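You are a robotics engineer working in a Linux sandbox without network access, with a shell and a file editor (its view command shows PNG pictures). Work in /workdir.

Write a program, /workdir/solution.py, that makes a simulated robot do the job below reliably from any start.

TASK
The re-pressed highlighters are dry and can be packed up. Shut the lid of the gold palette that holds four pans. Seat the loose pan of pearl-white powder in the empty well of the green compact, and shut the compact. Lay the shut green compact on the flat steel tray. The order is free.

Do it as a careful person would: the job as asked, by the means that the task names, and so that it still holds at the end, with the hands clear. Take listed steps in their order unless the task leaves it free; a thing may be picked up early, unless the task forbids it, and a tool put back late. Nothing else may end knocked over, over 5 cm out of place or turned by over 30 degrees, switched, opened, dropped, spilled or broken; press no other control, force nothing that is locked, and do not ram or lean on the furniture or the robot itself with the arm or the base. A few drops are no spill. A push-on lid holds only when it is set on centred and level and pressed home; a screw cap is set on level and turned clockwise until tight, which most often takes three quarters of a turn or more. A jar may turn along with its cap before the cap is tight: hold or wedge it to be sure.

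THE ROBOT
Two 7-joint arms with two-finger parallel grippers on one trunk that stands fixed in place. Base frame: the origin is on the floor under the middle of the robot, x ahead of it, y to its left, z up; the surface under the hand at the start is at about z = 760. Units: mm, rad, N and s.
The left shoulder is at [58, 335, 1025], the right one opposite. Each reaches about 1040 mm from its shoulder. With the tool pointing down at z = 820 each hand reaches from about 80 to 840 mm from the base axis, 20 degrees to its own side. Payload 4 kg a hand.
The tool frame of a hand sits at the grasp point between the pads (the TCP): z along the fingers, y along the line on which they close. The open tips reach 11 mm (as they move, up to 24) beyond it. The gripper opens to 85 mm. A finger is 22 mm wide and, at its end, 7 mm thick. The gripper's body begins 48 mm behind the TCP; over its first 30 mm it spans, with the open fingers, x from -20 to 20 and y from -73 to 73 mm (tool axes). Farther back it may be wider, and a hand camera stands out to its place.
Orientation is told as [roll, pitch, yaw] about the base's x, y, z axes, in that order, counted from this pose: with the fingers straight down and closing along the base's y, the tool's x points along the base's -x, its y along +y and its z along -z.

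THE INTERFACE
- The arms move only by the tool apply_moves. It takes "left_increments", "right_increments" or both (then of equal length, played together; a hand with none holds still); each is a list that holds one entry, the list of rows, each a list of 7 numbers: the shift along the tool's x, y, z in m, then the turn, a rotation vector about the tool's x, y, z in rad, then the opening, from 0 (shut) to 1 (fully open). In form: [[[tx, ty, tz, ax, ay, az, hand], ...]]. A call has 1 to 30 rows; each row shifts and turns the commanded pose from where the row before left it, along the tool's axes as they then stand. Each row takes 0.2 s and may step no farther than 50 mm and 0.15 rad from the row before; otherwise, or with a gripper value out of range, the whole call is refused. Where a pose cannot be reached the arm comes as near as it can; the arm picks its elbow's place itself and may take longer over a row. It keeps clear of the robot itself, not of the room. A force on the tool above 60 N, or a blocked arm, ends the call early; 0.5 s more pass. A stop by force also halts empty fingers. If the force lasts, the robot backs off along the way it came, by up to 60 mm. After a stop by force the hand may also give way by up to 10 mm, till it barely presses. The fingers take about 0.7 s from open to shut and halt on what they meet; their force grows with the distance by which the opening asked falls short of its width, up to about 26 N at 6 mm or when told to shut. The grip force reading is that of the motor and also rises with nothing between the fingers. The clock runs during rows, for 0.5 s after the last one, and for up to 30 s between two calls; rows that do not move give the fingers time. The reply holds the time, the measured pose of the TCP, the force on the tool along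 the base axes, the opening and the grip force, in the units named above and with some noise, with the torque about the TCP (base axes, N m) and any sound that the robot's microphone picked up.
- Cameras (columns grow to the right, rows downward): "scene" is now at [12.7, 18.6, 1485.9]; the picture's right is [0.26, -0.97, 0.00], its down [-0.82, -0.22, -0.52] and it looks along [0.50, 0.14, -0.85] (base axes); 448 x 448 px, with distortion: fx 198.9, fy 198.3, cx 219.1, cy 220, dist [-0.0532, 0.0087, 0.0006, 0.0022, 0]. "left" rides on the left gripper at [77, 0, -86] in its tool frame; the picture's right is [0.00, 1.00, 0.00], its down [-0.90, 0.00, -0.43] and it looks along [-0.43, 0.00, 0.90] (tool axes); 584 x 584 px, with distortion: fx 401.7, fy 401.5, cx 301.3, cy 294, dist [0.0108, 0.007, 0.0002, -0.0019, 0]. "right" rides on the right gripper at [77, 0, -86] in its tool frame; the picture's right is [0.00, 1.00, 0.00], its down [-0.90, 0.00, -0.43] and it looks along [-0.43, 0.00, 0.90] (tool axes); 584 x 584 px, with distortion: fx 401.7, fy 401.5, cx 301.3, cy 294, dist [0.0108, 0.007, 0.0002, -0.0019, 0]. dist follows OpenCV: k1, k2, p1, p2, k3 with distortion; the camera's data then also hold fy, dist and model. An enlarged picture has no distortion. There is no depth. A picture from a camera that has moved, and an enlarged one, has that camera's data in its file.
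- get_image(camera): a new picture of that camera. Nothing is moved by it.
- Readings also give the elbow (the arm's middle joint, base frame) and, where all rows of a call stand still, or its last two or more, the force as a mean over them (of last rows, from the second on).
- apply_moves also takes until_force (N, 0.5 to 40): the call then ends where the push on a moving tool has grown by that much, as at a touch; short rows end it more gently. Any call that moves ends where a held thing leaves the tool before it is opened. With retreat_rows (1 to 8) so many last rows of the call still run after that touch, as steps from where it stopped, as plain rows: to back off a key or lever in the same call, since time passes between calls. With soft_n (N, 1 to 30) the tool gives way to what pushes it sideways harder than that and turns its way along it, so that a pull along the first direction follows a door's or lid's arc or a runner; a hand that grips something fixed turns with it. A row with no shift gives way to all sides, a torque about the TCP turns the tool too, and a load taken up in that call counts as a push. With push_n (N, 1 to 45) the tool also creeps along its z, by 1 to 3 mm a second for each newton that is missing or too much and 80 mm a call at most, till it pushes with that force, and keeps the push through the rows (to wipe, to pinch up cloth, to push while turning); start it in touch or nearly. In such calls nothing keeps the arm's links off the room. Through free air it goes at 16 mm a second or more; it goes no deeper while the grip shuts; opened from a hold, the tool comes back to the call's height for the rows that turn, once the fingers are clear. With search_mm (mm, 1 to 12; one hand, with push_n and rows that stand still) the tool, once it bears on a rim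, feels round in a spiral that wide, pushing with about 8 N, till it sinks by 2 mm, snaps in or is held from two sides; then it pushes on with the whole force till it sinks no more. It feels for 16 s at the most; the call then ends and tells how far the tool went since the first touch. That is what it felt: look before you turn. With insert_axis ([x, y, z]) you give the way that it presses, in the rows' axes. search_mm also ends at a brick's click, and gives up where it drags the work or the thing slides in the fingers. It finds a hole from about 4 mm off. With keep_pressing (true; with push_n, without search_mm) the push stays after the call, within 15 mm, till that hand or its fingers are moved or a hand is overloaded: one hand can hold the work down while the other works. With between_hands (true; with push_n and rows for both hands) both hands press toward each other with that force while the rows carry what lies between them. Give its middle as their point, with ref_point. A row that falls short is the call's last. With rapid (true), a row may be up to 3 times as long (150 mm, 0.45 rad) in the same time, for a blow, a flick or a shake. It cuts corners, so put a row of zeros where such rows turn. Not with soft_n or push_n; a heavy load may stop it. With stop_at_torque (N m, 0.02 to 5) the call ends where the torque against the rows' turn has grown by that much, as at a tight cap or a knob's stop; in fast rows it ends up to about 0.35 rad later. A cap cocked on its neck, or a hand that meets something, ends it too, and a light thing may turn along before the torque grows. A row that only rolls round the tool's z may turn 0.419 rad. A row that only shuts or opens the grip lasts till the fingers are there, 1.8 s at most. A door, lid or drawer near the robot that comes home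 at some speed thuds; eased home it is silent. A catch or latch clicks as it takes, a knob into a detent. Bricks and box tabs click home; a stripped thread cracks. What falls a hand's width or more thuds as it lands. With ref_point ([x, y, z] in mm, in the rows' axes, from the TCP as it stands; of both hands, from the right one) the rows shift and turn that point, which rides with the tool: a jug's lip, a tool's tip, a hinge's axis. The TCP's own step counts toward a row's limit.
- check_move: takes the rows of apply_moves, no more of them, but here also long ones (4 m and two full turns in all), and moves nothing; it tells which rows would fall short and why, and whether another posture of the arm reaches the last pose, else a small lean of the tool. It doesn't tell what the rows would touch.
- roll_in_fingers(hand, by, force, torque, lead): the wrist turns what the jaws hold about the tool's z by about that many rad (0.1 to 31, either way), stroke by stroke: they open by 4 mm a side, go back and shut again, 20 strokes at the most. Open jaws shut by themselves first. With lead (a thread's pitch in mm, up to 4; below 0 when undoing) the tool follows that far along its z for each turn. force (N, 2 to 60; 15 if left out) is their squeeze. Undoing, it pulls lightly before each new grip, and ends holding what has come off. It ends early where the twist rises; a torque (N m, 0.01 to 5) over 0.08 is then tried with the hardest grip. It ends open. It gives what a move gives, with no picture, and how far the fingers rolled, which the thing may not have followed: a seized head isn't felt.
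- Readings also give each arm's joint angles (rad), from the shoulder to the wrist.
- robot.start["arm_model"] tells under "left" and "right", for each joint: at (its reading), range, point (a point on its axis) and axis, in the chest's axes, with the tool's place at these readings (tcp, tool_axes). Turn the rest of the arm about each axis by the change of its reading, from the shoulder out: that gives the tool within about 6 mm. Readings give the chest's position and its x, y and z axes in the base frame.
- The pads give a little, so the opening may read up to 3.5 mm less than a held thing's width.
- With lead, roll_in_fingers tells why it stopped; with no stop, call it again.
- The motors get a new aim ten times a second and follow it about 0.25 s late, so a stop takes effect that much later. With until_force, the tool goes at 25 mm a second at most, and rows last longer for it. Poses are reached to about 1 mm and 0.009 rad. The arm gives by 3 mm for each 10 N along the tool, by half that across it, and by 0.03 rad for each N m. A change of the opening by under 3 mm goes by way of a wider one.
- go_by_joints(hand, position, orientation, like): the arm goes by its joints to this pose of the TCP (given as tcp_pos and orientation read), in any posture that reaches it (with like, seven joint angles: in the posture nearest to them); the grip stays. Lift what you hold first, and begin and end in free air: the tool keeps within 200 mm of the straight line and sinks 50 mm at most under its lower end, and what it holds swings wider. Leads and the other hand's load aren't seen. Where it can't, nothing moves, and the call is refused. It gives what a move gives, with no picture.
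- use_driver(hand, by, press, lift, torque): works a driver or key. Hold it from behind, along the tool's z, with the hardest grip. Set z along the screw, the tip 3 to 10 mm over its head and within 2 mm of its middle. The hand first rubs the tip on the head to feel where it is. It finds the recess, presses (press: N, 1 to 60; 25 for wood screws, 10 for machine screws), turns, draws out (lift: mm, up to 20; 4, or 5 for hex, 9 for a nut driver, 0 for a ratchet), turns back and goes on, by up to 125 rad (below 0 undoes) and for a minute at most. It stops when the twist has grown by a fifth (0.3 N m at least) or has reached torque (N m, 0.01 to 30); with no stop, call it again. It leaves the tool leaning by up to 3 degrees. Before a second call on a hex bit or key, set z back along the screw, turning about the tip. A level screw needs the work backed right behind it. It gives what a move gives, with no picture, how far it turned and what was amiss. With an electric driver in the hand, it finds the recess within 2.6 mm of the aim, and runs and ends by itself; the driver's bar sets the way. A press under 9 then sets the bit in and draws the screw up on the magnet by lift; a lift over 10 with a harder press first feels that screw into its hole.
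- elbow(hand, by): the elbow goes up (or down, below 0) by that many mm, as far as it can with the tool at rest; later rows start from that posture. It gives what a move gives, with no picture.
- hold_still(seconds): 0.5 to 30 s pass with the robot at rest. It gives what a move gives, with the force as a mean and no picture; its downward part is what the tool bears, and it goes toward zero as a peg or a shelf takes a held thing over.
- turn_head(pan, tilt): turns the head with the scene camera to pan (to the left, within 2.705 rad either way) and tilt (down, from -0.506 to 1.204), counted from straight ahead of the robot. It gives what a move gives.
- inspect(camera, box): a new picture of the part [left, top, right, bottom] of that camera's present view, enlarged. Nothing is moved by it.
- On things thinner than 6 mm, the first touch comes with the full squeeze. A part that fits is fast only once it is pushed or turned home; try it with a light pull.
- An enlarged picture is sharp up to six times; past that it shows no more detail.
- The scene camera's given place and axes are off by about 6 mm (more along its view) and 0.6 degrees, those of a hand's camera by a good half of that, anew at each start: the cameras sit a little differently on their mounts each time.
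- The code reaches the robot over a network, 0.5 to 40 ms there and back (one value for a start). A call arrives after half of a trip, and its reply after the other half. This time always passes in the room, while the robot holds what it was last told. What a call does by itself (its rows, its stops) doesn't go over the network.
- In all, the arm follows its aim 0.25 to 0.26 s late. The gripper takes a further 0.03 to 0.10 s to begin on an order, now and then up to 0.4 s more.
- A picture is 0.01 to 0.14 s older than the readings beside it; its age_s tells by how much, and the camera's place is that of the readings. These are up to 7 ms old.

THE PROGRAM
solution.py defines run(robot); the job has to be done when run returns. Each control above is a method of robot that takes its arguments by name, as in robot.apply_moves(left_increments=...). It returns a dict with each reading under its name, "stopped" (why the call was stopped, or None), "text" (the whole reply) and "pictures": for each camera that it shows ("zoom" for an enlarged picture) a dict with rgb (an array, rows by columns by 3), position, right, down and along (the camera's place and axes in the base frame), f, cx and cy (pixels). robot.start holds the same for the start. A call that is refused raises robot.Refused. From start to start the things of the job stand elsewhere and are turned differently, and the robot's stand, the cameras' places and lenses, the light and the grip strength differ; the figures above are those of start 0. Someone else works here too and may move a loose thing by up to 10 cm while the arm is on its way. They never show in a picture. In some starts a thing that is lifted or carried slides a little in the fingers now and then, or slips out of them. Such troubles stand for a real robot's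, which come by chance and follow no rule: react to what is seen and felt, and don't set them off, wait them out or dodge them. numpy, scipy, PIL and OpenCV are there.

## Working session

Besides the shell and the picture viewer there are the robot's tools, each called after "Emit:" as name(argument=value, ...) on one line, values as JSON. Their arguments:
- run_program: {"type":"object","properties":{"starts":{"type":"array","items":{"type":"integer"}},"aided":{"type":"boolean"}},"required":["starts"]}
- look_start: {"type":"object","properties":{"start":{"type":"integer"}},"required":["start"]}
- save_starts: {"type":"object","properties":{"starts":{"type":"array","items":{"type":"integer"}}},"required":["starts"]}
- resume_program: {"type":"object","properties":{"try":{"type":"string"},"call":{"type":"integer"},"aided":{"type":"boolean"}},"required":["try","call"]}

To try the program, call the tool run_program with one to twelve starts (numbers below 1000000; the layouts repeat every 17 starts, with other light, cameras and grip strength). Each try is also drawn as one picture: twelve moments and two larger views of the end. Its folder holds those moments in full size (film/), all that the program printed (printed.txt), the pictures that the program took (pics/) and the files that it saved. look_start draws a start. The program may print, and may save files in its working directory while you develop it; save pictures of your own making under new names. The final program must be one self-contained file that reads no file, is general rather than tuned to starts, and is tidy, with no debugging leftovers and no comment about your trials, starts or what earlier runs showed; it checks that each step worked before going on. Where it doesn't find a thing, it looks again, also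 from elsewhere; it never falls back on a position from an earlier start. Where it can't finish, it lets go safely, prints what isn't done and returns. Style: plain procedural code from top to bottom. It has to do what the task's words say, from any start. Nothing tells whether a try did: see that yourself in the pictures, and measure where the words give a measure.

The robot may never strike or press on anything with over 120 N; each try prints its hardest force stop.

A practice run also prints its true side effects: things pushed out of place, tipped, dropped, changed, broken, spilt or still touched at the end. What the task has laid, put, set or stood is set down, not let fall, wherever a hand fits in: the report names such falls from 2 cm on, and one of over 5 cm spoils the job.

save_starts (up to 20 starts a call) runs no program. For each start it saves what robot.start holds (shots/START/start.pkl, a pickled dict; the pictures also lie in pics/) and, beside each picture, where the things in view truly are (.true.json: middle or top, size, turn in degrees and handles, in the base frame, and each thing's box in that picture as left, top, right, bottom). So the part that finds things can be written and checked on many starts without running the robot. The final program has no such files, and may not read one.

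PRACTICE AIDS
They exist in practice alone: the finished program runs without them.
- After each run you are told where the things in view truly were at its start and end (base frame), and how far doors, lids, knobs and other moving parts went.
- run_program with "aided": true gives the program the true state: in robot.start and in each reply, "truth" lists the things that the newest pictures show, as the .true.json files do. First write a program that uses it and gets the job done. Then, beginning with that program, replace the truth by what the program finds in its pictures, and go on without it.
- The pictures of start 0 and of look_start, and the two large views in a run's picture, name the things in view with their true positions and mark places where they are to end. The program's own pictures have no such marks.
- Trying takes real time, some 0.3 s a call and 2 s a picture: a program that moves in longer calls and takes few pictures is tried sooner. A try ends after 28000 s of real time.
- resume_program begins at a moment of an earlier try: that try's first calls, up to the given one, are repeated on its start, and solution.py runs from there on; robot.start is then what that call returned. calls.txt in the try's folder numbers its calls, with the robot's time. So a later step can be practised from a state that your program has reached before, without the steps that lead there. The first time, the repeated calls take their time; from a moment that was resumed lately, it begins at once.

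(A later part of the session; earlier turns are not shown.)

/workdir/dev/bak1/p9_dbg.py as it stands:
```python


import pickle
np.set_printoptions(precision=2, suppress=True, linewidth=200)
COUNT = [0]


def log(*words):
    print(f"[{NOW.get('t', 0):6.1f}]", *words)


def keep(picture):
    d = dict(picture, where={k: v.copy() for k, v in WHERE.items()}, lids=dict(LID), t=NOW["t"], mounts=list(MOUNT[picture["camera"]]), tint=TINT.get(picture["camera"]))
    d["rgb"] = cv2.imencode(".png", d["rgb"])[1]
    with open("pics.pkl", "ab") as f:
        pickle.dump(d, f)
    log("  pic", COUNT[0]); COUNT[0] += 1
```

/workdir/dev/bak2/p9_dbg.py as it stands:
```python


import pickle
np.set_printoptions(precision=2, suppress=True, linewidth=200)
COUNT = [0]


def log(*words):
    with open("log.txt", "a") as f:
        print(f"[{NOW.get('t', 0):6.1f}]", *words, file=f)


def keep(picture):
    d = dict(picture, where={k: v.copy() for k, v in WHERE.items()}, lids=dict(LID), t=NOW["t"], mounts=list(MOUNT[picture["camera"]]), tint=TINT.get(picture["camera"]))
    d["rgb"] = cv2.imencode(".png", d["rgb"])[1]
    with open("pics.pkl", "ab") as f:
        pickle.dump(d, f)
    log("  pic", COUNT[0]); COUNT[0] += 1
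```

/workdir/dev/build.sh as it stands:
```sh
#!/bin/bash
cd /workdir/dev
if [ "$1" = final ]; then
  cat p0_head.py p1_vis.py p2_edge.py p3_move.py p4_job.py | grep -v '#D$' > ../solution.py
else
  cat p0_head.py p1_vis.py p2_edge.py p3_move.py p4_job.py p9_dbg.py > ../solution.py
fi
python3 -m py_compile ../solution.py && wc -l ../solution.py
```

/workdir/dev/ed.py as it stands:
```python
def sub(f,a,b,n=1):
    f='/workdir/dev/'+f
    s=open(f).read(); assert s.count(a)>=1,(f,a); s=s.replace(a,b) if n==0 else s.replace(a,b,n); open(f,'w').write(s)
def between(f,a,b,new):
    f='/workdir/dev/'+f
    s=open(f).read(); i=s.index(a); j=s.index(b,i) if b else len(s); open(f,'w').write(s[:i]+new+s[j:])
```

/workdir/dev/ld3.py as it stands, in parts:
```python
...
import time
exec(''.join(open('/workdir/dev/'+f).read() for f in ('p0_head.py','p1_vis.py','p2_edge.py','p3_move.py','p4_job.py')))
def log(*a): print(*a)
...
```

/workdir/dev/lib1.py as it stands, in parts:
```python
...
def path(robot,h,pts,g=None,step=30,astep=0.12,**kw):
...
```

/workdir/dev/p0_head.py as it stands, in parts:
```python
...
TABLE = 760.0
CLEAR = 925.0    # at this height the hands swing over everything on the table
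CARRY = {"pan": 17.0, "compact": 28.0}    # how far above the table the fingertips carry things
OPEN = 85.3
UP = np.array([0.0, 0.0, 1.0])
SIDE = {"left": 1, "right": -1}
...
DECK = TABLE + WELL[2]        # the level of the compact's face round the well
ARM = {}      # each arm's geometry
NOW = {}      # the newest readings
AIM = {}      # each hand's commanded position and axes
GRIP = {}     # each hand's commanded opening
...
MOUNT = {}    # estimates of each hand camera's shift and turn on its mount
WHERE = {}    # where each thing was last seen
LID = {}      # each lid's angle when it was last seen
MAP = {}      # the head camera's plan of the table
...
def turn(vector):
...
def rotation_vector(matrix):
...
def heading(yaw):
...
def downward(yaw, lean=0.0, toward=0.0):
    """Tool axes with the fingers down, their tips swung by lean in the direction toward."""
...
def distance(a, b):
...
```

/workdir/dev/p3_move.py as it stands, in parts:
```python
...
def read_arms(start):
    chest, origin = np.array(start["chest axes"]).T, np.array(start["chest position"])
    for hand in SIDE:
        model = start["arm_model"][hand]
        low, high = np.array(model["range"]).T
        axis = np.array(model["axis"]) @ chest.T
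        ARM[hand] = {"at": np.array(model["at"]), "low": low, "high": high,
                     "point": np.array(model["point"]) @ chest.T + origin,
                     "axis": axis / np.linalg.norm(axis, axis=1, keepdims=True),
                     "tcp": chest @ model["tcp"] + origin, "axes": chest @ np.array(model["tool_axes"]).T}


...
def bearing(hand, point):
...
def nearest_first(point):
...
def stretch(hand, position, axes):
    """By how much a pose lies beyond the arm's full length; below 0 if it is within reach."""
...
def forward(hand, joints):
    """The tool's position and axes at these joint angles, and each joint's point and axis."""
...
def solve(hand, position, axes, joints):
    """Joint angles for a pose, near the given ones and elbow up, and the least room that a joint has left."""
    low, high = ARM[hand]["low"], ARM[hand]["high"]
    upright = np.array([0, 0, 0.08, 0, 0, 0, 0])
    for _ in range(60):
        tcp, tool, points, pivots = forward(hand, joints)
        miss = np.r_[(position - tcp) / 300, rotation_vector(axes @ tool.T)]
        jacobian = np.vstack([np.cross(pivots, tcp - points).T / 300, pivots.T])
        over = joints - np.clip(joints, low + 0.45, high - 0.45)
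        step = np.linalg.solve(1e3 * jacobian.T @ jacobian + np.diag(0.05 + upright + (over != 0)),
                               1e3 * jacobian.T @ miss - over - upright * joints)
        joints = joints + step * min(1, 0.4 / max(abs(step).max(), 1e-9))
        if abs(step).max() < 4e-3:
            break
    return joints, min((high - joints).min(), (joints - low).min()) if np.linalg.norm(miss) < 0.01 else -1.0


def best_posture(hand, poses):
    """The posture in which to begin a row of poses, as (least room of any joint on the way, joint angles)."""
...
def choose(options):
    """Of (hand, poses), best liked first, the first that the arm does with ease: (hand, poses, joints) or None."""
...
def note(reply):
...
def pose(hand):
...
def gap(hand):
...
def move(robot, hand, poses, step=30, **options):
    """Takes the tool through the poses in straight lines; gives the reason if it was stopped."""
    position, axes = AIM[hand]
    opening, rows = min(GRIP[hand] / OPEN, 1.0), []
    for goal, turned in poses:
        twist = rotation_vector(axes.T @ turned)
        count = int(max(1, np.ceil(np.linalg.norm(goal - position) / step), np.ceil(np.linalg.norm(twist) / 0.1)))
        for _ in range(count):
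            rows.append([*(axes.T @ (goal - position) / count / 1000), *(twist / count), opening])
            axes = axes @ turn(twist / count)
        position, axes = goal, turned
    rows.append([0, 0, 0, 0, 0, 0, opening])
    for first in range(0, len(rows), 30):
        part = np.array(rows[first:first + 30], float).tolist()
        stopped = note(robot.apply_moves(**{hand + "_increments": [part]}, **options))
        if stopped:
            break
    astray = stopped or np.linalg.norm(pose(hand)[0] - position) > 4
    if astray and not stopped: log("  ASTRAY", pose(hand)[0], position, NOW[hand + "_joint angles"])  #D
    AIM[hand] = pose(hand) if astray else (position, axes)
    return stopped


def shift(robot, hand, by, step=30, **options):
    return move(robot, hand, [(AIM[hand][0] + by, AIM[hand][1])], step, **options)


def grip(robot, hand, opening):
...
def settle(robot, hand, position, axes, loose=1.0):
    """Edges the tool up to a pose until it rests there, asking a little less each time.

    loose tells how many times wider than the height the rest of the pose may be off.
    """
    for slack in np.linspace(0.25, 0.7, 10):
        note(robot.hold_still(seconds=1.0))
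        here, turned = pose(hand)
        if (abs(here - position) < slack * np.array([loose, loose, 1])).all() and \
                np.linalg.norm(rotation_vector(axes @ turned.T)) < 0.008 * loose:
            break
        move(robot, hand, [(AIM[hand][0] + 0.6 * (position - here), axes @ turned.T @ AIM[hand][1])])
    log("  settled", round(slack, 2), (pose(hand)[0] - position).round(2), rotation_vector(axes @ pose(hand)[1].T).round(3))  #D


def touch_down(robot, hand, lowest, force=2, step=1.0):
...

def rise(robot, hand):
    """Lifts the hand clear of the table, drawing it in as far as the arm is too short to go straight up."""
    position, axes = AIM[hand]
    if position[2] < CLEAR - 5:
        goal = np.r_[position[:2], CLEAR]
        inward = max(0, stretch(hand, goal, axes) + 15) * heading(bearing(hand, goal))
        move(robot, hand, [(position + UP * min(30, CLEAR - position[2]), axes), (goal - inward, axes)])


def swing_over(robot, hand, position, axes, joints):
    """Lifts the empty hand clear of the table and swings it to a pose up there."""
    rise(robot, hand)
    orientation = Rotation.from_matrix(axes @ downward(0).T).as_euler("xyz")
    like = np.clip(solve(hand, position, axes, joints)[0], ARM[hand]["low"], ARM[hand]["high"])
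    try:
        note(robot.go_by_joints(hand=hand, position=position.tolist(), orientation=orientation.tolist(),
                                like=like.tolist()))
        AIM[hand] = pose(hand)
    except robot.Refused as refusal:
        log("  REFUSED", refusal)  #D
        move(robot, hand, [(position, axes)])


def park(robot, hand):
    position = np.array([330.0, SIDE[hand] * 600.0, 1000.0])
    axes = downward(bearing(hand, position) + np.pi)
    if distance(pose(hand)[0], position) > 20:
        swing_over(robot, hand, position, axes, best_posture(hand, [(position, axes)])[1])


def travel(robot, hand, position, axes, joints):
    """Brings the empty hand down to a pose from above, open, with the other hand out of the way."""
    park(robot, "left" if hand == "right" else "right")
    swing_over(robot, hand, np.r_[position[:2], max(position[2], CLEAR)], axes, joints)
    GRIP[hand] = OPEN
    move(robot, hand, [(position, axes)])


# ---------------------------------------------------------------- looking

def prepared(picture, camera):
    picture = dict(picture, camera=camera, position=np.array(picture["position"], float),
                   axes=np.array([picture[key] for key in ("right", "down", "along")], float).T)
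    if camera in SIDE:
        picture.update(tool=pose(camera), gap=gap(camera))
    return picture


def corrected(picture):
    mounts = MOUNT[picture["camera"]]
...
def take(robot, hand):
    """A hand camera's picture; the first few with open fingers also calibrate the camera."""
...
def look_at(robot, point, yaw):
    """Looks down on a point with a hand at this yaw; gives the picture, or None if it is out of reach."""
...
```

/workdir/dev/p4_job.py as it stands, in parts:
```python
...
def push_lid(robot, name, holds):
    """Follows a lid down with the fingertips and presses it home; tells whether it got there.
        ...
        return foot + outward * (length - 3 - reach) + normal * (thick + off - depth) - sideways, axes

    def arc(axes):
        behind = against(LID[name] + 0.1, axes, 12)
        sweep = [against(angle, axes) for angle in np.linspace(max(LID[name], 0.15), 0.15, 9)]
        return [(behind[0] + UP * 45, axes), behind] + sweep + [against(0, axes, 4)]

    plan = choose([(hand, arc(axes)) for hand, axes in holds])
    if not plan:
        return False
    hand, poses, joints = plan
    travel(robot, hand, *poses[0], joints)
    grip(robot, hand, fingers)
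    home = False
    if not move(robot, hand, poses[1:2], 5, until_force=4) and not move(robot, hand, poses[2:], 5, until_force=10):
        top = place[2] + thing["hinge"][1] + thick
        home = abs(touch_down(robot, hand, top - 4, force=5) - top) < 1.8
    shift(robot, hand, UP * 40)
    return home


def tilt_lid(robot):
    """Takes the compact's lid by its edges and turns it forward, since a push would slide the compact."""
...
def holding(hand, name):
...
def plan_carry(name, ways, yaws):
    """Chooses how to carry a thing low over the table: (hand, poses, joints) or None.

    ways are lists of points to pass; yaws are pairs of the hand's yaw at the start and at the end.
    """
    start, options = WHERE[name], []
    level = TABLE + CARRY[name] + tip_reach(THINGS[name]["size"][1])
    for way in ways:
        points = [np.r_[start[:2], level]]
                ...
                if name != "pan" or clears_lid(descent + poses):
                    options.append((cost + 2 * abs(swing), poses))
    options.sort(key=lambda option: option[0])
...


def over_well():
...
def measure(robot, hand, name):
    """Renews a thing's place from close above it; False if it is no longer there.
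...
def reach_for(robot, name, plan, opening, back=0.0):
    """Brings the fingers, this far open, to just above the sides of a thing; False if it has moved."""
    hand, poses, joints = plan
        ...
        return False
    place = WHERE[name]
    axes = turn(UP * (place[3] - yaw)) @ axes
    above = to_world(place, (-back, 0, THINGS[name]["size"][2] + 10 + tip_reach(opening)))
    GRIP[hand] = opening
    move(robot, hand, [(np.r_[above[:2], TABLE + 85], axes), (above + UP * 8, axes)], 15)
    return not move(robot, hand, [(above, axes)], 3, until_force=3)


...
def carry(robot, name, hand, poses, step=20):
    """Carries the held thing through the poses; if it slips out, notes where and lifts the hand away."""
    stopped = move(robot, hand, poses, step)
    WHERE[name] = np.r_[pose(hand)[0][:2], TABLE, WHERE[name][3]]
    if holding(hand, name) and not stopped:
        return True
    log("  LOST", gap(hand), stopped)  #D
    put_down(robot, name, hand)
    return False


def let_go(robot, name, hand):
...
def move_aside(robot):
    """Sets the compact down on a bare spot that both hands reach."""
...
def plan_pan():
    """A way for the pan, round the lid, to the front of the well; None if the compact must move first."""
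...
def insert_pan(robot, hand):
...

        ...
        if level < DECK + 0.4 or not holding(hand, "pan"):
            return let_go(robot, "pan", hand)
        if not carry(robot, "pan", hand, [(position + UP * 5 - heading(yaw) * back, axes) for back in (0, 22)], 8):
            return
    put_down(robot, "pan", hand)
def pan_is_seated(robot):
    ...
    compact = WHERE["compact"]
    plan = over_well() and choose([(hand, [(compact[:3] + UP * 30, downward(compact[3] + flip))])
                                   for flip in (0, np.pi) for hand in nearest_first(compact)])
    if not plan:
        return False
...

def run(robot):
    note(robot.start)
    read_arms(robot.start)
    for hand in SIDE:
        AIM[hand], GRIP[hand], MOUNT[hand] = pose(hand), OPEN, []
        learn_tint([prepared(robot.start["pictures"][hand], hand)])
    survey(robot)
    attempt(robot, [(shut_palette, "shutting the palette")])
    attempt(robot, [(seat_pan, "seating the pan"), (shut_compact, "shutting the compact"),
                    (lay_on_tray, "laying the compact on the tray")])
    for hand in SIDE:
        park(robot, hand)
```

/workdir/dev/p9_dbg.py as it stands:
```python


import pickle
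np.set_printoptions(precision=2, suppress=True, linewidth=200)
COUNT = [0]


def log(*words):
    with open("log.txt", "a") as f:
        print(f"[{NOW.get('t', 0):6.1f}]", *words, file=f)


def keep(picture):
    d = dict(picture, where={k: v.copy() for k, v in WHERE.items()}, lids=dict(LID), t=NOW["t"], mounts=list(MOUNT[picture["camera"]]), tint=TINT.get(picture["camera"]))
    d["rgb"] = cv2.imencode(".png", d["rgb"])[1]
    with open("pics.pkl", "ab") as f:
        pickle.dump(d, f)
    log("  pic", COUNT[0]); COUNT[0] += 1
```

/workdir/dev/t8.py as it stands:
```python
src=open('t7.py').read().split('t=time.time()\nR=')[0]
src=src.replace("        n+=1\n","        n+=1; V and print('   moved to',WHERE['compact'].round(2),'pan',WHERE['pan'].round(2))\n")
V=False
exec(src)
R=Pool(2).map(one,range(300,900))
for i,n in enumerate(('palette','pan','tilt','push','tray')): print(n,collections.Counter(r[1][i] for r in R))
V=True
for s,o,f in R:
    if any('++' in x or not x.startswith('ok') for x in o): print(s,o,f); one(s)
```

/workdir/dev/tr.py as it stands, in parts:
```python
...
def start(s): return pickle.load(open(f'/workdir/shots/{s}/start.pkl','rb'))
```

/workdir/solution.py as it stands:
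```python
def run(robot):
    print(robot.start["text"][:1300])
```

```bash
cd /workdir; r=$(ls -t runs | head -1); echo $r; cat runs/$r/printed.txt; cp dev/final_v1.py solution.py
```

```text
021_start74
t: 200.7
left_tcp_pos: [505.0, -10.5, 939.0]
left_orientation: [0.005, -0.007, 0.051]
left_ft_force: [-0.7, -0.3, 0.7]
left_ft_torque: [0.0, 0.01, 0.03]
left_finger_gap: 85.1
left_grasp_force: 0.0
left_joint angles: [1.206, 1.339, 1.981, 1.264, -1.452, 2.019, -3.058]
left_elbow: [219.7, -49.2, 1115.5]
left hand out of reach, approached as far as the arm can: row 26 (row 26: joint 6, 7 at its end (1 is at the shoulder); short by 25.0 mm and 0.105 rad)
right_tcp_pos: [329.9, -600.2, 1000.0]
right_orientation: [-0.004, 0.0, 2.365]
right_ft_force: [0.4, 0.6, -0.2]
right_ft_torque: [0.0, 0.03, 0.0]
right_finger_gap: 85.0
right_grasp_force: 0.0
right_joint angles: [-0.78, 0.225, 0.016, 1.756, -0.009, 1.161, 0.023]
right_elbow: [123.1, -401.7, 1436.2]
left joints allow a turn about the tool's z of: [6.283, 0.0]
chest position: [-0.0, -0.1, 1024.8]
chest axes: [[1.0, 0.0, 0.0], [0.0, 1.0, 0.0], [0.0, 0.0, 1.0]]
head pan, tilt: [0.002, 0.92]
```

```bash
cd /workdir/dev && mkdir -p bak3 && cp p*.py bak3/ && python3 - <<'E'
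from ed import *
f='p3_move.py'
sub(f,'"""Takes the tool through the poses in straight lines; gives the reason if it was stopped."""','"""Takes the tool through the poses in straight lines; tells whether it got to the last one unhindered."""')
between(f,"    astray = stopped or","def shift(",'''    here, turned = pose(hand)
    miss = np.linalg.norm(np.r_[position - here, 100 * rotation_vector(axes @ turned.T)])
    if miss > 4 and not stopped: log("  ASTRAY", round(miss, 1), here, position, NOW[hand + "_joint angles"])  #D
    AIM[hand] = (here, turned) if stopped or np.linalg.norm(position - here) > 4 else (position, axes)
    return not stopped and miss < 12


''')
between(f,"def swing_over(","# ---------------------------------------------------------------- looking",'''def swing_over(robot, hand, position, axes, joints):
    """Lifts the empty hand clear of the table and swings it to a pose up there; tells whether it got there.

    A swing that is refused as a whole is made in shorter legs.
    """
    rise(robot, hand)
    goal, share = np.clip(solve(hand, position, axes, joints)[0], ARM[hand]["low"], ARM[hand]["high"]), 1.0
    for _ in range(10):
        like = share * goal + (1 - share) * np.array(NOW[hand + "_joint angles"])
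        point, turned = (position, axes) if share == 1 else forward(hand, like)[:2]
        orientation = Rotation.from_matrix(turned @ downward(0).T).as_euler("xyz")
        try:
            stopped = note(robot.go_by_joints(hand=hand, position=np.r_[point[:2], max(point[2], CLEAR)].tolist(),
                                              orientation=orientation.tolist(), like=like.tolist()))
        except robot.Refused:
            import sys; log("  REFUSED", share, sys.exc_info()[1])  #D
            share /= 2
            continue
        AIM[hand] = pose(hand)
        if stopped or share == 1:
            return not stopped
        share = 1.0
    return False


def park(robot, hand):
    position = np.array([330.0, SIDE[hand] * 600.0, 1000.0])
    axes = downward(bearing(hand, position) + np.pi)
    return (distance(pose(hand)[0], position) < 20
            or swing_over(robot, hand, position, axes, best_posture(hand, [(position, axes)])[1]))


def travel(robot, hand, position, axes, joints):
    """Brings the empty hand down to a pose from above, open, with the other hand out of the way.

    Tells whether it got there.
    """
    over = np.r_[position[:2], max(position[2], CLEAR)]
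    if not (park(robot, "left" if hand == "right" else "right") and swing_over(robot, hand, over, axes, joints)):
        return False
    GRIP[hand] = OPEN
    return move(robot, hand, [(position, axes)])


''')
sub(f,'''        hand, poses, joints = plan
        travel(robot, hand, *poses[0], joints)
        return take(robot, hand)
''','''        hand, poses, joints = plan
        if travel(robot, hand, *poses[0], joints):
            return take(robot, hand)
    return None
''')
f='p4_job.py'
sub(f,'''    travel(robot, hand, *poses[0], joints)
    grip(robot, hand, fingers)
''','''    if not travel(robot, hand, *poses[0], joints):
        return False
    grip(robot, hand, fingers)
''')
sub(f,"if not move(robot, hand, poses[1:2], 5, until_force=4) and not move(robot, hand, poses[2:], 5, until_force=10):","if move(robot, hand, poses[1:2], 5, until_force=4) and move(robot, hand, poses[2:], 5, until_force=10):")
sub(f,'''    travel(robot, hand, *poses[0], joints)
    if not move(robot, hand, poses[1:2], 5, until_force=3):
''','''    if not travel(robot, hand, *poses[0], joints):
        return
    if move(robot, hand, poses[1:2], 5, until_force=3):
''')
sub(f,'''    if not plan:
        return move_aside(robot)
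''','''    if not plan:
        move_aside(robot)
        return
''')
between(f,'''    """Brings the fingers, this far open''',"    place = WHERE[name]\n    axes = turn",'''    """Brings the fingers, this far open, to just above the sides of a thing; tells whether they are there."""
    hand, poses, joints = plan
    position, axes = poses[0]
    yaw = WHERE[name][3]
    if not (travel(robot, hand, np.r_[position[:2], TABLE + 85], axes, joints) and measure(robot, hand, name)):
        return False
''')
sub(f,'''    move(robot, hand, [(np.r_[above[:2], TABLE + 85], axes), (above + UP * 8, axes)], 15)
    return not move(robot, hand, [(above, axes)], 3, until_force=3)
''','''    return (move(robot, hand, [(np.r_[above[:2], TABLE + 85], axes), (above + UP * 8, axes)], 15)
            and move(robot, hand, [(above, axes)], 3, until_force=3))
''')
sub(f,"    stopped = move(robot, hand, poses, step)\n","    arrived = move(robot, hand, poses, step)\n")
sub(f,"if holding(hand, name) and not stopped:","if arrived and holding(hand, name):")
sub(f,'log("  LOST", gap(hand), stopped)','log("  LOST", gap(hand), arrived)')
sub(f,'''            return let_go(robot, "pan", hand)
''','''            let_go(robot, "pan", hand)
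            return
''')
E
grep -n -E '\b(move|shift|travel|swing_over|park)\(' p3_move.py p4_job.py | cut -c1-170
cat p0_head.py p1_vis.py p2_edge.py p3_move.py p4_job.py p9_dbg.py > ../solution.py
python3 - <<'E' >> ../solution.py
import sys; sys.path.insert(0,'/workdir/dev')
from tr import *
import numpy as np
s=start(6)
def plain(o):
    if isinstance(o,dict): return {k:plain(v) for k,v in o.items()}
    return np.asarray(o).tolist()
print("\nMODEL =",repr({k:plain(s[k]) for k in ('arm_model','chest axes','chest position')}))
print('''
def run(robot):
    note(robot.start)
    read_arms(MODEL)
    for hand in SIDE:
        AIM[hand], GRIP[hand], MOUNT[hand] = pose(hand), OPEN, []
    for point, yaw in (((554, -181), 0.707), ((600, -200), -2.4), ((450, -260), 1.5)):
        for hand in SIDE:
            position, axes = np.array([point[0], point[1] * SIDE[hand], 845.0]), downward(yaw * SIDE[hand])
            plan = choose([(hand, [(position, axes)])])
            if plan:
                log("travel", travel(robot, hand, position, axes, plan[2]), pose(hand)[0], position, NOW[hand + "_joint angles"])
    log("park", [park(robot, hand) for hand in SIDE])
''')
E
python3 -m py_compile ../solution.py
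```

```text
p3_move.py:122:def move(robot, hand, poses, step=30, **options):
p3_move.py:146:def shift(robot, hand, by, step=30, **options):
p3_move.py:147:    return move(robot, hand, [(AIM[hand][0] + by, AIM[hand][1])], step, **options)
p3_move.py:152:    shift(robot, hand, np.zeros(3))
p3_move.py:166:        move(robot, hand, [(AIM[hand][0] + 0.6 * (position - here), axes @ turned.T @ AIM[hand][1])])
p3_move.py:172:    shift(robot, hand, UP * min(0, lowest - tips_level(hand)), step, until_force=force)
p3_move.py:183:        move(robot, hand, [(position + UP * min(30, CLEAR - position[2]), axes), (goal - inward, axes)])
p3_move.py:186:def swing_over(robot, hand, position, axes, joints):
p3_move.py:211:def park(robot, hand):
p3_move.py:215:            or swing_over(robot, hand, position, axes, best_posture(hand, [(position, axes)])[1]))
p3_move.py:218:def travel(robot, hand, position, axes, joints):
p3_move.py:224:    if not (park(robot, "left" if hand == "right" else "right") and swing_over(robot, hand, over, axes, joints)):
p3_move.py:227:    return move(robot, hand, [(position, axes)])
p3_move.py:272:        park(robot, hand)
p3_move.py:298:        if travel(robot, hand, *poses[0], joints):
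p4_job.py:31:    if not travel(robot, hand, *poses[0], joints):
p4_job.py:35:    if move(robot, hand, poses[1:2], 5, until_force=4) and move(robot, hand, poses[2:], 5, until_force=10):
p4_job.py:38:    shift(robot, hand, UP * 40)
p4_job.py:59:    if not travel(robot, hand, *poses[0], joints):
p4_job.py:61:    if move(robot, hand, poses[1:2], 5, until_force=3):
p4_job.py:65:            move(robot, hand, poses[2:-1], 4)
p4_job.py:67:    shift(robot, hand, -40 * AIM[hand][1][:, 2])
p4_job.py:153:    if not (travel(robot, hand, np.r_[position[:2], TABLE + 85], axes, joints) and measure(robot, hand, name)):
p4_job.py:159:    return (move(robot, hand, [(np.r_[above[:2], TABLE + 85], axes), (above + UP * 8, axes)], 15)
p4_job.py:160:            and move(robot, hand, [(above, axes)], 3, until_force=3))
p4_job.py:171:        shift(robot, hand, UP * (spare + tip_reach(width) - tip_reach(opening)))
p4_job.py:186:    arrived = move(robot, hand, poses, step)
p4_job.py:197:    shift(robot, hand, UP * 20, 8)
p4_job.py:305:    shift(robot, plan[0], UP * 20, 8)
p4_job.py:419:        park(robot, hand)
```

Emit:
resume_program(try="019_start74", call=77)

```text
start 74: the program ran to its end; ended at 230 s after 18 calls; force stops 0; side effects: none; picture: runs/022_start74/film.png
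truly, at the start (base frame, mm): palette lid middle [790.0, 63.0, 804.0], turned to 105.0 degrees (shut 0.0, open 180.0); pearl highlighter pan middle [547.0, -273.0, 762.0], turned 127.0 degrees; well of the compact top [519.0, 56.0, 763.0], turned -116.0 degrees; compact lid middle [554.0, 39.0, 792.0], turned to 110.1 degrees (shut 0.0, open 110.0); powder compact middle [519.0, 56.0, 764.0], turned -116.0 degrees; drying tray top [495.0, 447.0, 761.0], turned -73.0 degrees; drying tray middle [495.0, 447.0, 764.0], turned -73.0 degrees; paper towel middle [773.0, -155.0, 761.0], its own corners [[752.0, -77.0, 764.0], [697.0, -183.0, 760.0], [795.0, -233.0, 760.0], [849.0, -127.0, 761.0]], 100% lying open
truly, at the end (base frame, mm): palette lid middle [788.0, 107.0, 776.0], turned to -0.0 degrees (shut 0.0, open 180.0); pearl highlighter pan middle [554.0, -181.0, 762.0], turned 129.0 degrees; well of the compact top [519.0, 56.0, 763.0], turned -116.0 degrees; compact lid middle [554.0, 39.0, 792.0], turned to 110.1 degrees (shut 0.0, open 110.0); powder compact middle [519.0, 56.0, 764.0], turned -116.0 degrees; drying tray top [495.0, 447.0, 761.0], turned -73.0 degrees; sticky note middle [500.0, 650.0, 760.0], its own corners [[462.0, 685.0, 760.0], [465.0, 612.0, 760.0], [538.0, 614.0, 760.0], [535.0, 688.0, 760.0]], 100% lying open; drying tray middle [495.0, 447.0, 764.0], turned -73.0 degrees; sticky note middle [500.0, 750.0, 760.0], its own corners [[461.0, 784.0, 760.0], [466.0, 711.0, 760.0], [539.0, 716.0, 760.0], [534.0, 789.0, 760.0]], 100% lying open; sponge middle [690.0, -550.0, 776.0]
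truly, parts that move: palette lid turns from 0 (shut) to 180 (open) degrees: 105 at the start, -0 to 105 on the way, -0 at the end; compact lid turns from 0 (shut) to 110 (open) degrees: 110.1 at the start, 110.1 to 110.1 on the way, 110.1 at the end; compact lid turns from 0 (shut) to 110 (open) degrees: 110.1 at the start, 110.1 to 110.1 on the way, 110.1 at the end; compact lid turns from 0 (shut) to 110 (open) degrees: -0 at the start, -0 to -0 on the way, -0 at the end; dial turns from 0 (shut) to 355 (open) degrees: 0 at the start, 0 to 0 on the way, 0 at the end
```

```bash
cd /workdir; r=$(ls -t runs | head -1); echo $r; cat runs/$r/printed.txt; cut -c1-330 runs/$r/log.txt; cd dev; ./build.sh
```

```text
022_start74
[ 193.9] choose left 0.35 [ 0.81  1.23  0.03  0.38 -0.03  1.53  1.64]
[ 193.9]   REFUSED 1.0 it found no way there; nothing moved
[ 197.0]   REFUSED 1.0 it found no way there; nothing moved
[ 199.6]   REFUSED 1.0 it found no way there; nothing moved
[ 201.0]   REFUSED 1.0 it found no way there; nothing moved
[ 202.2]   REFUSED 1.0 it found no way there; nothing moved
[ 203.2] travel False [ 575.7 -147.4  931.3] [ 554. -181.  845.] [0.749, 1.197, 0.054, 0.171, -0.054, 1.765, 1.581]
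[ 203.2] choose None 0.05 None
[ 203.2] choose None 0.05 None
[ 203.2] choose None 0.05 None
[ 203.2] choose left 0.39 [ 0.99  1.21  0.02  0.43 -0.02  1.51  0.66]
[ 208.8] travel True [ 449.9 -259.7  843.8] [ 450. -260.  845.] [0.997, 1.203, 0.063, 0.44, -0.059, 1.497, 0.674]
[ 208.8] choose right 0.39 [ 0.99  1.21  0.02  0.42 -0.02  1.51  0.66]
[ 223.0] travel True [450.1 260.3 845.2] [450. 260. 845.] [1.004, 1.208, 0.096, 0.422, -0.089, 1.513, 0.679]
[ 229.8] park [True, True]
1156 ../solution.py
```

```bash
cd /workdir/dev && grep -l REFUSED ../runs/0*/log.txt | tr '\n' ' '; python3 - <<'E'
from ed import *
sub('p0_head.py','CARRY = {','HOVER = 845.0    # from this height a hand measures what it is about to take\nCARRY = {')
f='p3_move.py'
between(f,"def rise(","def swing_over(",'''def overhead(hand, position, axes):
    """The point over a position that is clear of the table, drawn in as far as the arm is too short for it."""
    point = np.r_[position[:2], max(position[2], CLEAR)]
    return point - max(0, stretch(hand, point, axes) + 15) * heading(bearing(hand, point))


def rise(robot, hand):
    position, axes = AIM[hand]
    if position[2] < CLEAR - 5:
        first = position + UP * min(30, CLEAR - position[2])
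        move(robot, hand, [(first, axes), (overhead(hand, position, axes), axes)])


''')
sub(f,"    over = np.r_[position[:2], max(position[2], CLEAR)]\n","    over = overhead(hand, position, axes)\n")
f='p4_job.py'
sub(f,"    ways are lists of points to pass;","    The first pose hovers over the thing.\n    ways are lists of points to pass;")
sub(f,"options.append((cost + 2 * abs(swing), poses))","options.append((cost + 2 * abs(swing), [(np.r_[start[:2], HOVER], poses[0][1])] + poses[1:]))")
sub(f,'''    position, axes = poses[0]
    yaw = WHERE[name][3]
    if not (travel(robot, hand, np.r_[position[:2], TABLE + 85], axes, joints) and measure(robot, hand, name)):
''','''    yaw = WHERE[name][3]
    if not (travel(robot, hand, *poses[0], joints) and measure(robot, hand, name)):
''')
sub(f,"axes = turn(UP * (place[3] - yaw)) @ axes","axes = turn(UP * (place[3] - yaw)) @ poses[0][1]")
sub(f,"np.r_[above[:2], TABLE + 85]","np.r_[above[:2], HOVER]")
between(f,"    plan = over_well() and choose(","    if not plan:\n        return False\n    seated",'''    plan = over_well() and choose([(hand, [(np.r_[compact[:2], z], downward(compact[3] + flip))
                                           for z in (HOVER, DECK + 22)])
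                                   for flip in (0, np.pi) for hand in nearest_first(compact)])
''')
E
./build.sh && OMP_NUM_THREADS=1 OPENBLAS_NUM_THREADS=1 timeout 550 python3 t8.py
cat > mkstress.py <<'E'
import sys; sys.path.insert(0,'/workdir/dev')
from tr import *
import numpy as np
s=start(2)
def plain(o):
    if isinstance(o,dict): return {k:plain(v) for k,v in o.items()}
    return np.asarray(o).tolist()
print("\nMODEL =",repr({k:plain(s[k]) for k in ('arm_model','chest axes','chest position')}))
print('SEEDS = range(%s, %s)'%tuple(sys.argv[1:3]))
print('''
real_move, real_travel = move, travel
def move(robot, hand, poses, step=30, **o):
    ok = real_move(robot, hand, poses, max(step, 10))
    if not ok: log("BAD move", hand, pose(hand)[0], poses[-1][0], NOW[hand + "_joint angles"], [l for l in NOW["text"].splitlines() if "reach" in l or "block" in l])
    return ok
def travel(robot, hand, position, axes, joints):
    ok = real_travel(robot, hand, position, axes, joints)
    log("travel", ok, hand, round(stretch(hand, position, axes)))
    return ok
def holding(hand, name): return True
def touch_down(*a, **k): return 0
def move_aside(robot): log("skip")
def take(robot, hand): return None
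def dry(robot, plan):
    if plan and travel(robot, plan[0], *plan[1][0], plan[2]):
        move(robot, plan[0], plan[1][1:], 20)
def run(robot):
    note(robot.start)
    read_arms(MODEL)
    MAP.update(bare=np.ones((340, 700), bool), scale=2.0, origin=np.array([300, -700.]))
    for hand in SIDE:
        AIM[hand], GRIP[hand], MOUNT[hand] = pose(hand), OPEN, []
    for seed in SEEDS:
        U = np.random.default_rng(seed).uniform
        while True:
            P = {"pan": (U(340, 660), U(-500, 100)), "compact": (U(390, 660), U(-360, 130)), "tray": (U(400, 600), U(-100, 480))}
            if distance(P["pan"], P["compact"]) > 85 and distance(P["tray"], P["compact"]) > 160: break
        for n in P: WHERE[n] = np.array([*P[n], 760, U(-np.pi, np.pi)])
        LID.update(compact=1.92, pan=0)
        c, t = WHERE["compact"], WHERE["tray"]
        log("==", seed, WHERE)
        for flip in (0, np.pi): look_at(robot, c, c[3] + flip)
        log("-pan"); dry(robot, plan_pan())
        log("-tilt"); tilt_lid(robot)
        LID["compact"] = 1.04
        log("-push"); push_lid(robot, "compact", [(hand, downward(c[3] + flip)) for flip in (0, np.pi) for hand in nearest_first(c)])
        LID["compact"] = 0
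        log("-tray"); dry(robot, plan_carry("compact", [[t]], [(c[3] + a, t[3] + b) for a in (0, np.pi) for b in (0, np.pi)]))
''')
E
python3 mkstress.py 0 40 >> ../solution.py; python3 -m py_compile ../solution.py
```

```text
../runs/022_start74/log.txt 1162 ../solution.py
palette Counter({'ok': 600})
pan Counter({'ok': 548, 'ok+': 50, 'none+++': 2})
tilt Counter({'ok': 555, 'ok+': 45})
push Counter({'ok': 600})
tray Counter({'ok': 472, 'ok+': 128})
419 ['ok', 'none+++', 'ok', 'ok', 'ok'] {'pan': [691.6, 3.4, 760.0, 1.7], 'compact': [534.7, -288.7, 760.0, -1.0], 'tray': [510.0, 132.5, 760.0, -1.6]}
   moved to [480.     0.   760.    -1.57] pan [691.6    3.44 760.     1.73]
   moved to [500.    60.   760.    -1.57] pan [691.6    3.44 760.     1.73]
   moved to [480.     0.   760.    -1.57] pan [691.6    3.44 760.     1.73]
764 ['ok', 'none+++', 'ok', 'ok', 'ok'] {'pan': [693.8, -3.8, 760.0, -0.5], 'compact': [531.2, -370.1, 760.0, -2.9], 'tray': [530.3, 419.7, 760.0, 2.9]}
   moved to [480.   -20.   760.    -1.57] pan [693.82  -3.8  760.    -0.54]
   moved to [500.    40.   760.    -1.57] pan [693.82  -3.8  760.    -0.54]
   moved to [480.   -20.   760.    -1.57] pan [693.82  -3.8  760.    -0.54]
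```

Emit:
resume_program(try="019_start70", call=190)

```text
start 70: the program ran to its end; ended at 3528 s after 1086 calls; force stops 0; side effects: none; picture: runs/023_start70/film.png
truly, at the start (base frame, mm): palette lid middle [790.0, 13.0, 804.0], turned to 105.0 degrees (shut 0.0, open 180.0); pearl highlighter pan middle [506.0, -409.0, 762.0], turned -21.0 degrees; well of the compact top [568.0, -203.0, 763.0], turned 175.0 degrees; compact lid middle [565.0, -242.0, 792.0], turned to 110.1 degrees (shut 0.0, open 110.0); powder compact middle [568.0, -203.0, 764.0], turned 175.0 degrees; drying tray top [470.0, 193.0, 761.0], turned 126.0 degrees; drying tray middle [470.0, 193.0, 764.0], turned 126.0 degrees; peach highlighter pan middle [742.0, 54.0, 771.0], turned -87.0 degrees; copper highlighter pan middle [773.0, 56.0, 771.0], turned -87.0 degrees; lipstick cap middle [785.0, 185.0, 775.0], turned 86.0 degrees; highlighter palette middle [788.0, 57.0, 770.0], turned -87.0 degrees; silicone applicator brush middle [792.0, 219.0, 769.0], turned 0.0 degrees; ribbed hand towel middle [798.0, 100.0, 763.0], its own corners [[655.0, 273.0, 763.0], [665.0, -76.0, 763.0], [924.0, -88.0, 763.0], [920.0, 283.0, 763.0]], 100% lying open
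truly, at the end (base frame, mm): palette lid middle [788.0, 57.0, 776.0], turned to -0.0 degrees (shut 0.0, open 180.0); well of the compact top [473.0, 193.0, 764.0], turned 127.0 degrees; compact lid middle [474.0, 193.0, 772.0], turned to 0.0 degrees (shut 0.0, open 110.0); powder compact middle [473.0, 193.0, 765.0], turned 127.0 degrees; drying tray top [470.0, 193.0, 761.0], turned 126.0 degrees; drying tray middle [470.0, 193.0, 764.0], turned 126.0 degrees; makeup spatula middle [786.0, 235.0, 767.0], turned -1.0 degrees; silicone applicator brush middle [792.0, 219.0, 769.0], turned 0.0 degrees; lipstick cap middle [785.0, 185.0, 775.0], turned 86.0 degrees; lipstick middle [819.0, 182.0, 775.0], turned 86.0 degrees; face cloth middle [810.0, 435.0, 773.0], its own corners [[673.0, 575.0, 768.0], [677.0, 311.0, 767.0], [943.0, 313.0, 775.0], [940.0, 559.0, 775.0]], 100% lying open; face cloth middle [817.0, 424.0, 763.0], its own corners [[676.0, 554.0, 763.0], [690.0, 292.0, 763.0], [961.0, 308.0, 763.0], [948.0, 554.0, 763.0]], 100% lying open; peach highlighter pan middle [742.0, 54.0, 771.0], turned -87.0 degrees; ribbed hand towel middle [798.0, 100.0, 763.0], its own corners [[655.0, 273.0, 763.0], [665.0, -76.0, 763.0], [924.0, -88.0, 763.0], [920.0, 283.0, 763.0]], 100% lying open; face cloth middle [830.0, 422.0, 768.0], its own corners [[691.0, 553.0, 768.0], [709.0, 292.0, 769.0], [975.0, 306.0, 768.0], [959.0, 552.0, 768.0]], 100% lying open; copper highlighter pan middle [773.0, 56.0, 771.0], turned -87.0 degrees
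truly, parts that move: palette lid turns from 0 (shut) to 180 (open) degrees: 105 at the start, -0 to 105 on the way, -0 at the end; compact lid turns from 0 (shut) to 110 (open) degrees: 110.1 at the start, -0 to 110.2 on the way, 0 at the end; compact lid turns from 0 (shut) to 110 (open) degrees: 110.1 at the start, 110.1 to 110.1 on the way, 110.1 at the end; compact lid turns from 0 (shut) to 110 (open) degrees: -0 at the start, -0 to -0 on the way, -0 at the end; compact lid turns from 0 (shut) to 110 (open) degrees: 110.2 at the start, 110.2 to 110.5 on the way, 110.5 at the end; compact lid turns from 0 (shut) to 110 (open) degrees: 62.5 at the start, 62.5 to 62.5 on the way, 62.5 at the end; compact lid turns from 0 (shut) to 110 (open) degrees: -0 at the start, -0 to -0 on the way, -0 at the end; compact lid turns from 0 (shut) to 110 (open) degrees: 0 at the start, 0 to 0 on the way, 0 at the end
```

```bash
cd /workdir; r=$(ls -t runs | head -1); echo $r; cat runs/$r/printed.txt; L=runs/$r/log.txt; echo travels $(grep -c 'travel True' $L) failed $(grep -c 'travel False' $L) astray $(grep -c ASTRAY $L); grep ASTRAY $L | awk '{for(i=1;i<=NF;i++) if($i=="ASTRAY") printf "%s ",$(i+1)}'; echo; grep -E '==|\] -|BAD|REFUSED|False|stopped' $L | grep -B1 -E 'BAD|REFUSED|False|stopped' | sed 's/  */ /g' | cut -c1-300 | head -40; cd dev; ./build.sh final
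```

```text
023_start70
travels 227 failed 0 astray 11
4.3 4.2 4.5 6.7 4.3 4.8 4.1 4.1 9.8 63.3 5.0 
[ 690.4] -tilt
[ 695.9] REFUSED 1.0 it found no way there; nothing moved
--
[3210.4] -push
[3211.2] BAD move left [645.2 102.1 863.6] [630.88 108.17 925. ] [0.246, 1.435, -1.815, 0.405, -1.417, -2.049, 3.061] ['left hand out of reach, approached as far as the arm can: row 1 (row 1: joint 6, 7 at its end (1 is at the shoulder); short by 10.0 mm and 0.0 rad)']
1121 ../solution.py
```

```bash
cd /workdir/dev && grep -B14 -A4 'BAD move' ../runs/023_start70/log.txt | sed 's/  */ /g' | cut -c1-220; python3 - <<'E'
from ed import *
f='p3_move.py'
between(f,"def overhead(","def rise(",'''def overhead(hand, position, axes, level=CLEAR):
    """The point over a position that is at least at this level, drawn in as far as the arm is too short for it."""
    point = np.r_[position[:2], max(position[2], level)]
    return point - max(0, stretch(hand, point, axes) + 15) * heading(bearing(hand, point))


''')
f='p4_job.py'
sub(f,"    The first pose hovers over the thing.\n","")
sub(f,"options.append((cost + 2 * abs(swing), [(np.r_[start[:2], HOVER], poses[0][1])] + poses[1:]))","options.append((cost + 2 * abs(swing), poses))")
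sub(f,'''    yaw = WHERE[name][3]
    if not (travel(robot, hand, *poses[0], joints) and measure(robot, hand, name)):
''','''    position, axes = poses[0]
    yaw = WHERE[name][3]
    if not (travel(robot, hand, overhead(hand, position, axes, HOVER), axes, joints) and measure(robot, hand, name)):
''')
sub(f,"axes = turn(UP * (place[3] - yaw)) @ poses[0][1]","axes = turn(UP * (place[3] - yaw)) @ axes")
sub(f,"np.r_[above[:2], HOVER]","overhead(hand, above, axes, HOVER)")
between(f,"    plan = over_well() and choose(","    if not plan:\n        return False\n    seated",'''    plan = over_well() and choose([(hand, [(compact[:3] + UP * 30, downward(compact[3] + flip))])
                                   for flip in (0, np.pi) for hand in nearest_first(compact)])
''')
E
./build.sh && OMP_NUM_THREADS=1 OPENBLAS_NUM_THREADS=1 timeout 550 python3 t8.py; ./build.sh final
```

```text
[3168.6] travel True left -39
[3168.6] choose left 0.36 [ 0.59 0.78 0.51 1.1 -0.36 1.34 -2.7 ]
[3178.6] travel True left -103
[3178.6] -pan
[3178.6] choose left 0.68 [ 0.96 1.08 0. 0.72 -0. 1.35 -0.66]
[3186.8] travel True left -43
[3192.0] -tilt
[3192.0] choose left 0.23 [ 0.22 0.59 -0.01 2.09 0.93 -0.26 -0.63]
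[3200.2] travel True left -356
[3203.3] lid gap 66.2
[3210.4] ASTRAY 9.8 [646.1 102.1 844.8] [649.29 99.5 853.65] [0.243, 1.45, -1.74, 0.4, -1.484, -2.014, 3.067]
[3210.4] -push
[3210.4] choose left 0.86 [ 0.36 0.8 0. 1.16 -0. 1.18 0.22]
[3211.2] ASTRAY 63.3 [645.2 102.1 863.6] [630.88 108.17 925. ] [0.246, 1.435, -1.815, 0.405, -1.417, -2.049, 3.061]
[3211.2] BAD move left [645.2 102.1 863.6] [630.88 108.17 925. ] [0.246, 1.435, -1.815, 0.405, -1.417, -2.049, 3.061] ['left hand out of reach, approached as far as the arm can: row 1 (row 1: joint 6, 7 at its end (1 is 
[3226.2] travel True left -118
[3233.6] -tray
[3233.6] choose left 0.88 [ 0.37 0.92 0. 1.05 -0. 1.17 0.21]
[3237.2] travel True left -97
1161 ../solution.py
palette Counter({'ok': 600})
pan Counter({'ok': 552, 'ok+': 48})
tilt Counter({'ok': 554, 'ok+': 46})
push Counter({'ok': 600})
tray Counter({'ok': 470, 'ok+': 130})
1120 ../solution.py
```

```bash
cd /workdir/dev && python3 - <<'E'
import re,glob
for pat in ('01[56]_*','023_*'):
    v=[]
    for f in glob.glob(f'/workdir/runs/{pat}/log.txt'):
        for l in open(f):
            m=re.search(r'choose (left|right) ([\d.]+) \[(.*)\]',l)
            if m: v.append((float(m.group(3).split()[5]),f.split('/')[-2]))
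    v.sort(); print(pat,len(v),v[:8])
E
./build.sh >/dev/null; python3 t6.py > /tmp/before.txt
python3 - <<'E'
from ed import *
f='p3_move.py'
sub(f,'''    """Joint angles for a pose, near the given ones and elbow up, and the least room that a joint has left."""''',
'''    """Joint angles for a pose, near the given ones and elbow up, and the least room that a joint has left.

    A straight wrist counts as a joint's end, since the arm may come out of it in another posture.
    """''')
sub(f,"    return joints, min((high - joints).min(), (joints - low).min()) if np.linalg.norm(miss) < 0.01 else -1.0",
"    room = min((high - joints).min(), (joints - low).min(), joints[5])\n    return joints, room if np.linalg.norm(miss) < 0.01 else -1.0")
E
./build.sh; python3 t6.py > /tmp/after.txt; diff /tmp/before.txt /tmp/after.txt;  OMP_NUM_THREADS=1 OPENBLAS_NUM_THREADS=1 timeout 450 python3 t8.py; ./build.sh final
```

```text
01[56]_* 702 [(0.2, '016_start57'), (0.27, '015_start43'), (0.29, '015_start35'), (0.29, '015_start43'), (0.33, '015_start35'), (0.47, '015_start31'), (0.53, '015_start37'), (0.53, '016_start59')]
023_* 227 [(-0.49, '023_start70'), (-0.37, '023_start70'), (-0.35, '023_start70'), (-0.26, '023_start70'), (-0.2, '023_start70'), (0.19, '023_start70'), (0.48, '023_start70'), (0.52, '023_start70')]
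1165 ../solution.py
palette Counter({'ok': 600})
pan Counter({'ok': 552, 'ok+': 48})
tilt Counter({'ok': 508, 'ok+': 92})
push Counter({'ok': 600})
tray Counter({'ok': 488, 'ok+': 112})
1124 ../solution.pymultiprocessing.pool.RemoteTraceback: 
"""
Traceback (most recent call last):
  File "/workdir/dev/t6.py", line 29, in one
    o+=' pan '+tryit(plan_pan)+' tilt '+tryit(shut_compact,None); LID['compact']=1.05
                                        ~~~~~^^^^^^^^^^^^^^^^^^^
  File "/workdir/dev/t6.py", line 15, in tryit
    try: r=f(*a); return 'none' if not r else f'{r[0][0]}{last[-1][2]}'
           ~^^^^
  File "/workdir/solution.py", line 1078, in shut_compact
    seat_pan(robot)
    ~~~~~~~~^^^^^^^
  File "/workdir/solution.py", line 1060, in seat_pan
    elif pick(robot, "pan", plan) and carry(robot, "pan", plan[0], plan[1][1:]):
         ~~~~^^^^^^^^^^^^^^^^^^^^
  File "/workdir/solution.py", line 891, in pick
    if reach_for(robot, name, plan, opening, 6.0 if LID[name] > 0 else 0.0) and in_place(robot, hand, name):
                                                    ~~~^^^^^^
KeyError: 'pan'
"""

The above exception was the direct cause of the following exception:

Traceback (most recent call last):
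  File "/workdir/dev/t6.py", line 33, in <module>
    print('\n'.join(Pool(6).map(one,range(17))))
                    ~~~~~~~~~~~^^^^^^^^^^^^^^^
KeyError: 'pan'
multiprocessing.pool.RemoteTraceback: 
"""
Traceback (most recent call last):
  File "/workdir/dev/t6.py", line 29, in one
    o+=' pan '+tryit(plan_pan)+' tilt '+tryit(shut_compact,None); LID['compact']=1.05
                                        ~~~~~^^^^^^^^^^^^^^^^^^^
  File "/workdir/dev/t6.py", line 15, in tryit
    try: r=f(*a); return 'none' if not r else f'{r[0][0]}{last[-1][2]}'
           ~^^^^
  File "/workdir/solution.py", line 1082, in shut_compact
    seat_pan(robot)
    ~~~~~~~~^^^^^^^
  File "/workdir/solution.py", line 1064, in seat_pan
    elif pick(robot, "pan", plan) and carry(robot, "pan", plan[0], plan[1][1:]):
         ~~~~^^^^^^^^^^^^^^^^^^^^
  File "/workdir/solution.py", line 895, in pick
    if reach_for(robot, name, plan, opening, 6.0 if LID[name] > 0 else 0.0) and in_place(robot, hand, name):
                                                    ~~~^^^^^^
KeyError: 'pan'
"""

The above exception was the direct cause of the following exception:

Traceback (most recent call last):
  File "/workdir/dev/t6.py", line 33, in <module>
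    print('\n'.join(Pool(6).map(one,range(17))))
                    ~~~~~~~~~~~^^^^^^^^^^^^^^^
KeyError: 'pan'
```

```bash
cd /workdir/dev && python3 - <<'E'
from ed import *
f='p3_move.py'
sub(f,"A straight wrist counts as a joint's end, since the arm may come out of it in another posture.","A straight wrist counts as little room, since the arm may come out of it in another posture.")
sub(f,"(joints - low).min(), joints[5])","(joints - low).min(), max(joints[5], 0.1))")
E
./build.sh; OMP_NUM_THREADS=1 OPENBLAS_NUM_THREADS=1 timeout 450 python3 t8.py; diff bak3/p4_job.py p4_job.py | grep '^>' | cut -c1-140
```

```text
1165 ../solution.py
palette Counter({'ok': 600})
pan Counter({'ok': 552, 'ok+': 48})
tilt Counter({'ok': 554, 'ok+': 46})
push Counter({'ok': 600})
tray Counter({'ok': 470, 'ok+': 130})
>     if not travel(robot, hand, *poses[0], joints):
>         return False
>     if move(robot, hand, poses[1:2], 5, until_force=4) and move(robot, hand, poses[2:], 5, until_force=10):
>         move_aside(robot)
>         return
>     if not travel(robot, hand, *poses[0], joints):
>         return
>     if move(robot, hand, poses[1:2], 5, until_force=3):
>     """Brings the fingers, this far open, to just above the sides of a thing; tells whether they are there."""
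>     if not (travel(robot, hand, overhead(hand, position, axes, HOVER), axes, joints) and measure(robot, hand, name)):
>     return (move(robot, hand, [(overhead(hand, above, axes, HOVER), axes), (above + UP * 8, axes)], 15)
>             and move(robot, hand, [(above, axes)], 3, until_force=3))
>     arrived = move(robot, hand, poses, step)
>     if arrived and holding(hand, name):
>     log("  LOST", gap(hand), arrived)  #D
>             let_go(robot, "pan", hand)
>             return
```

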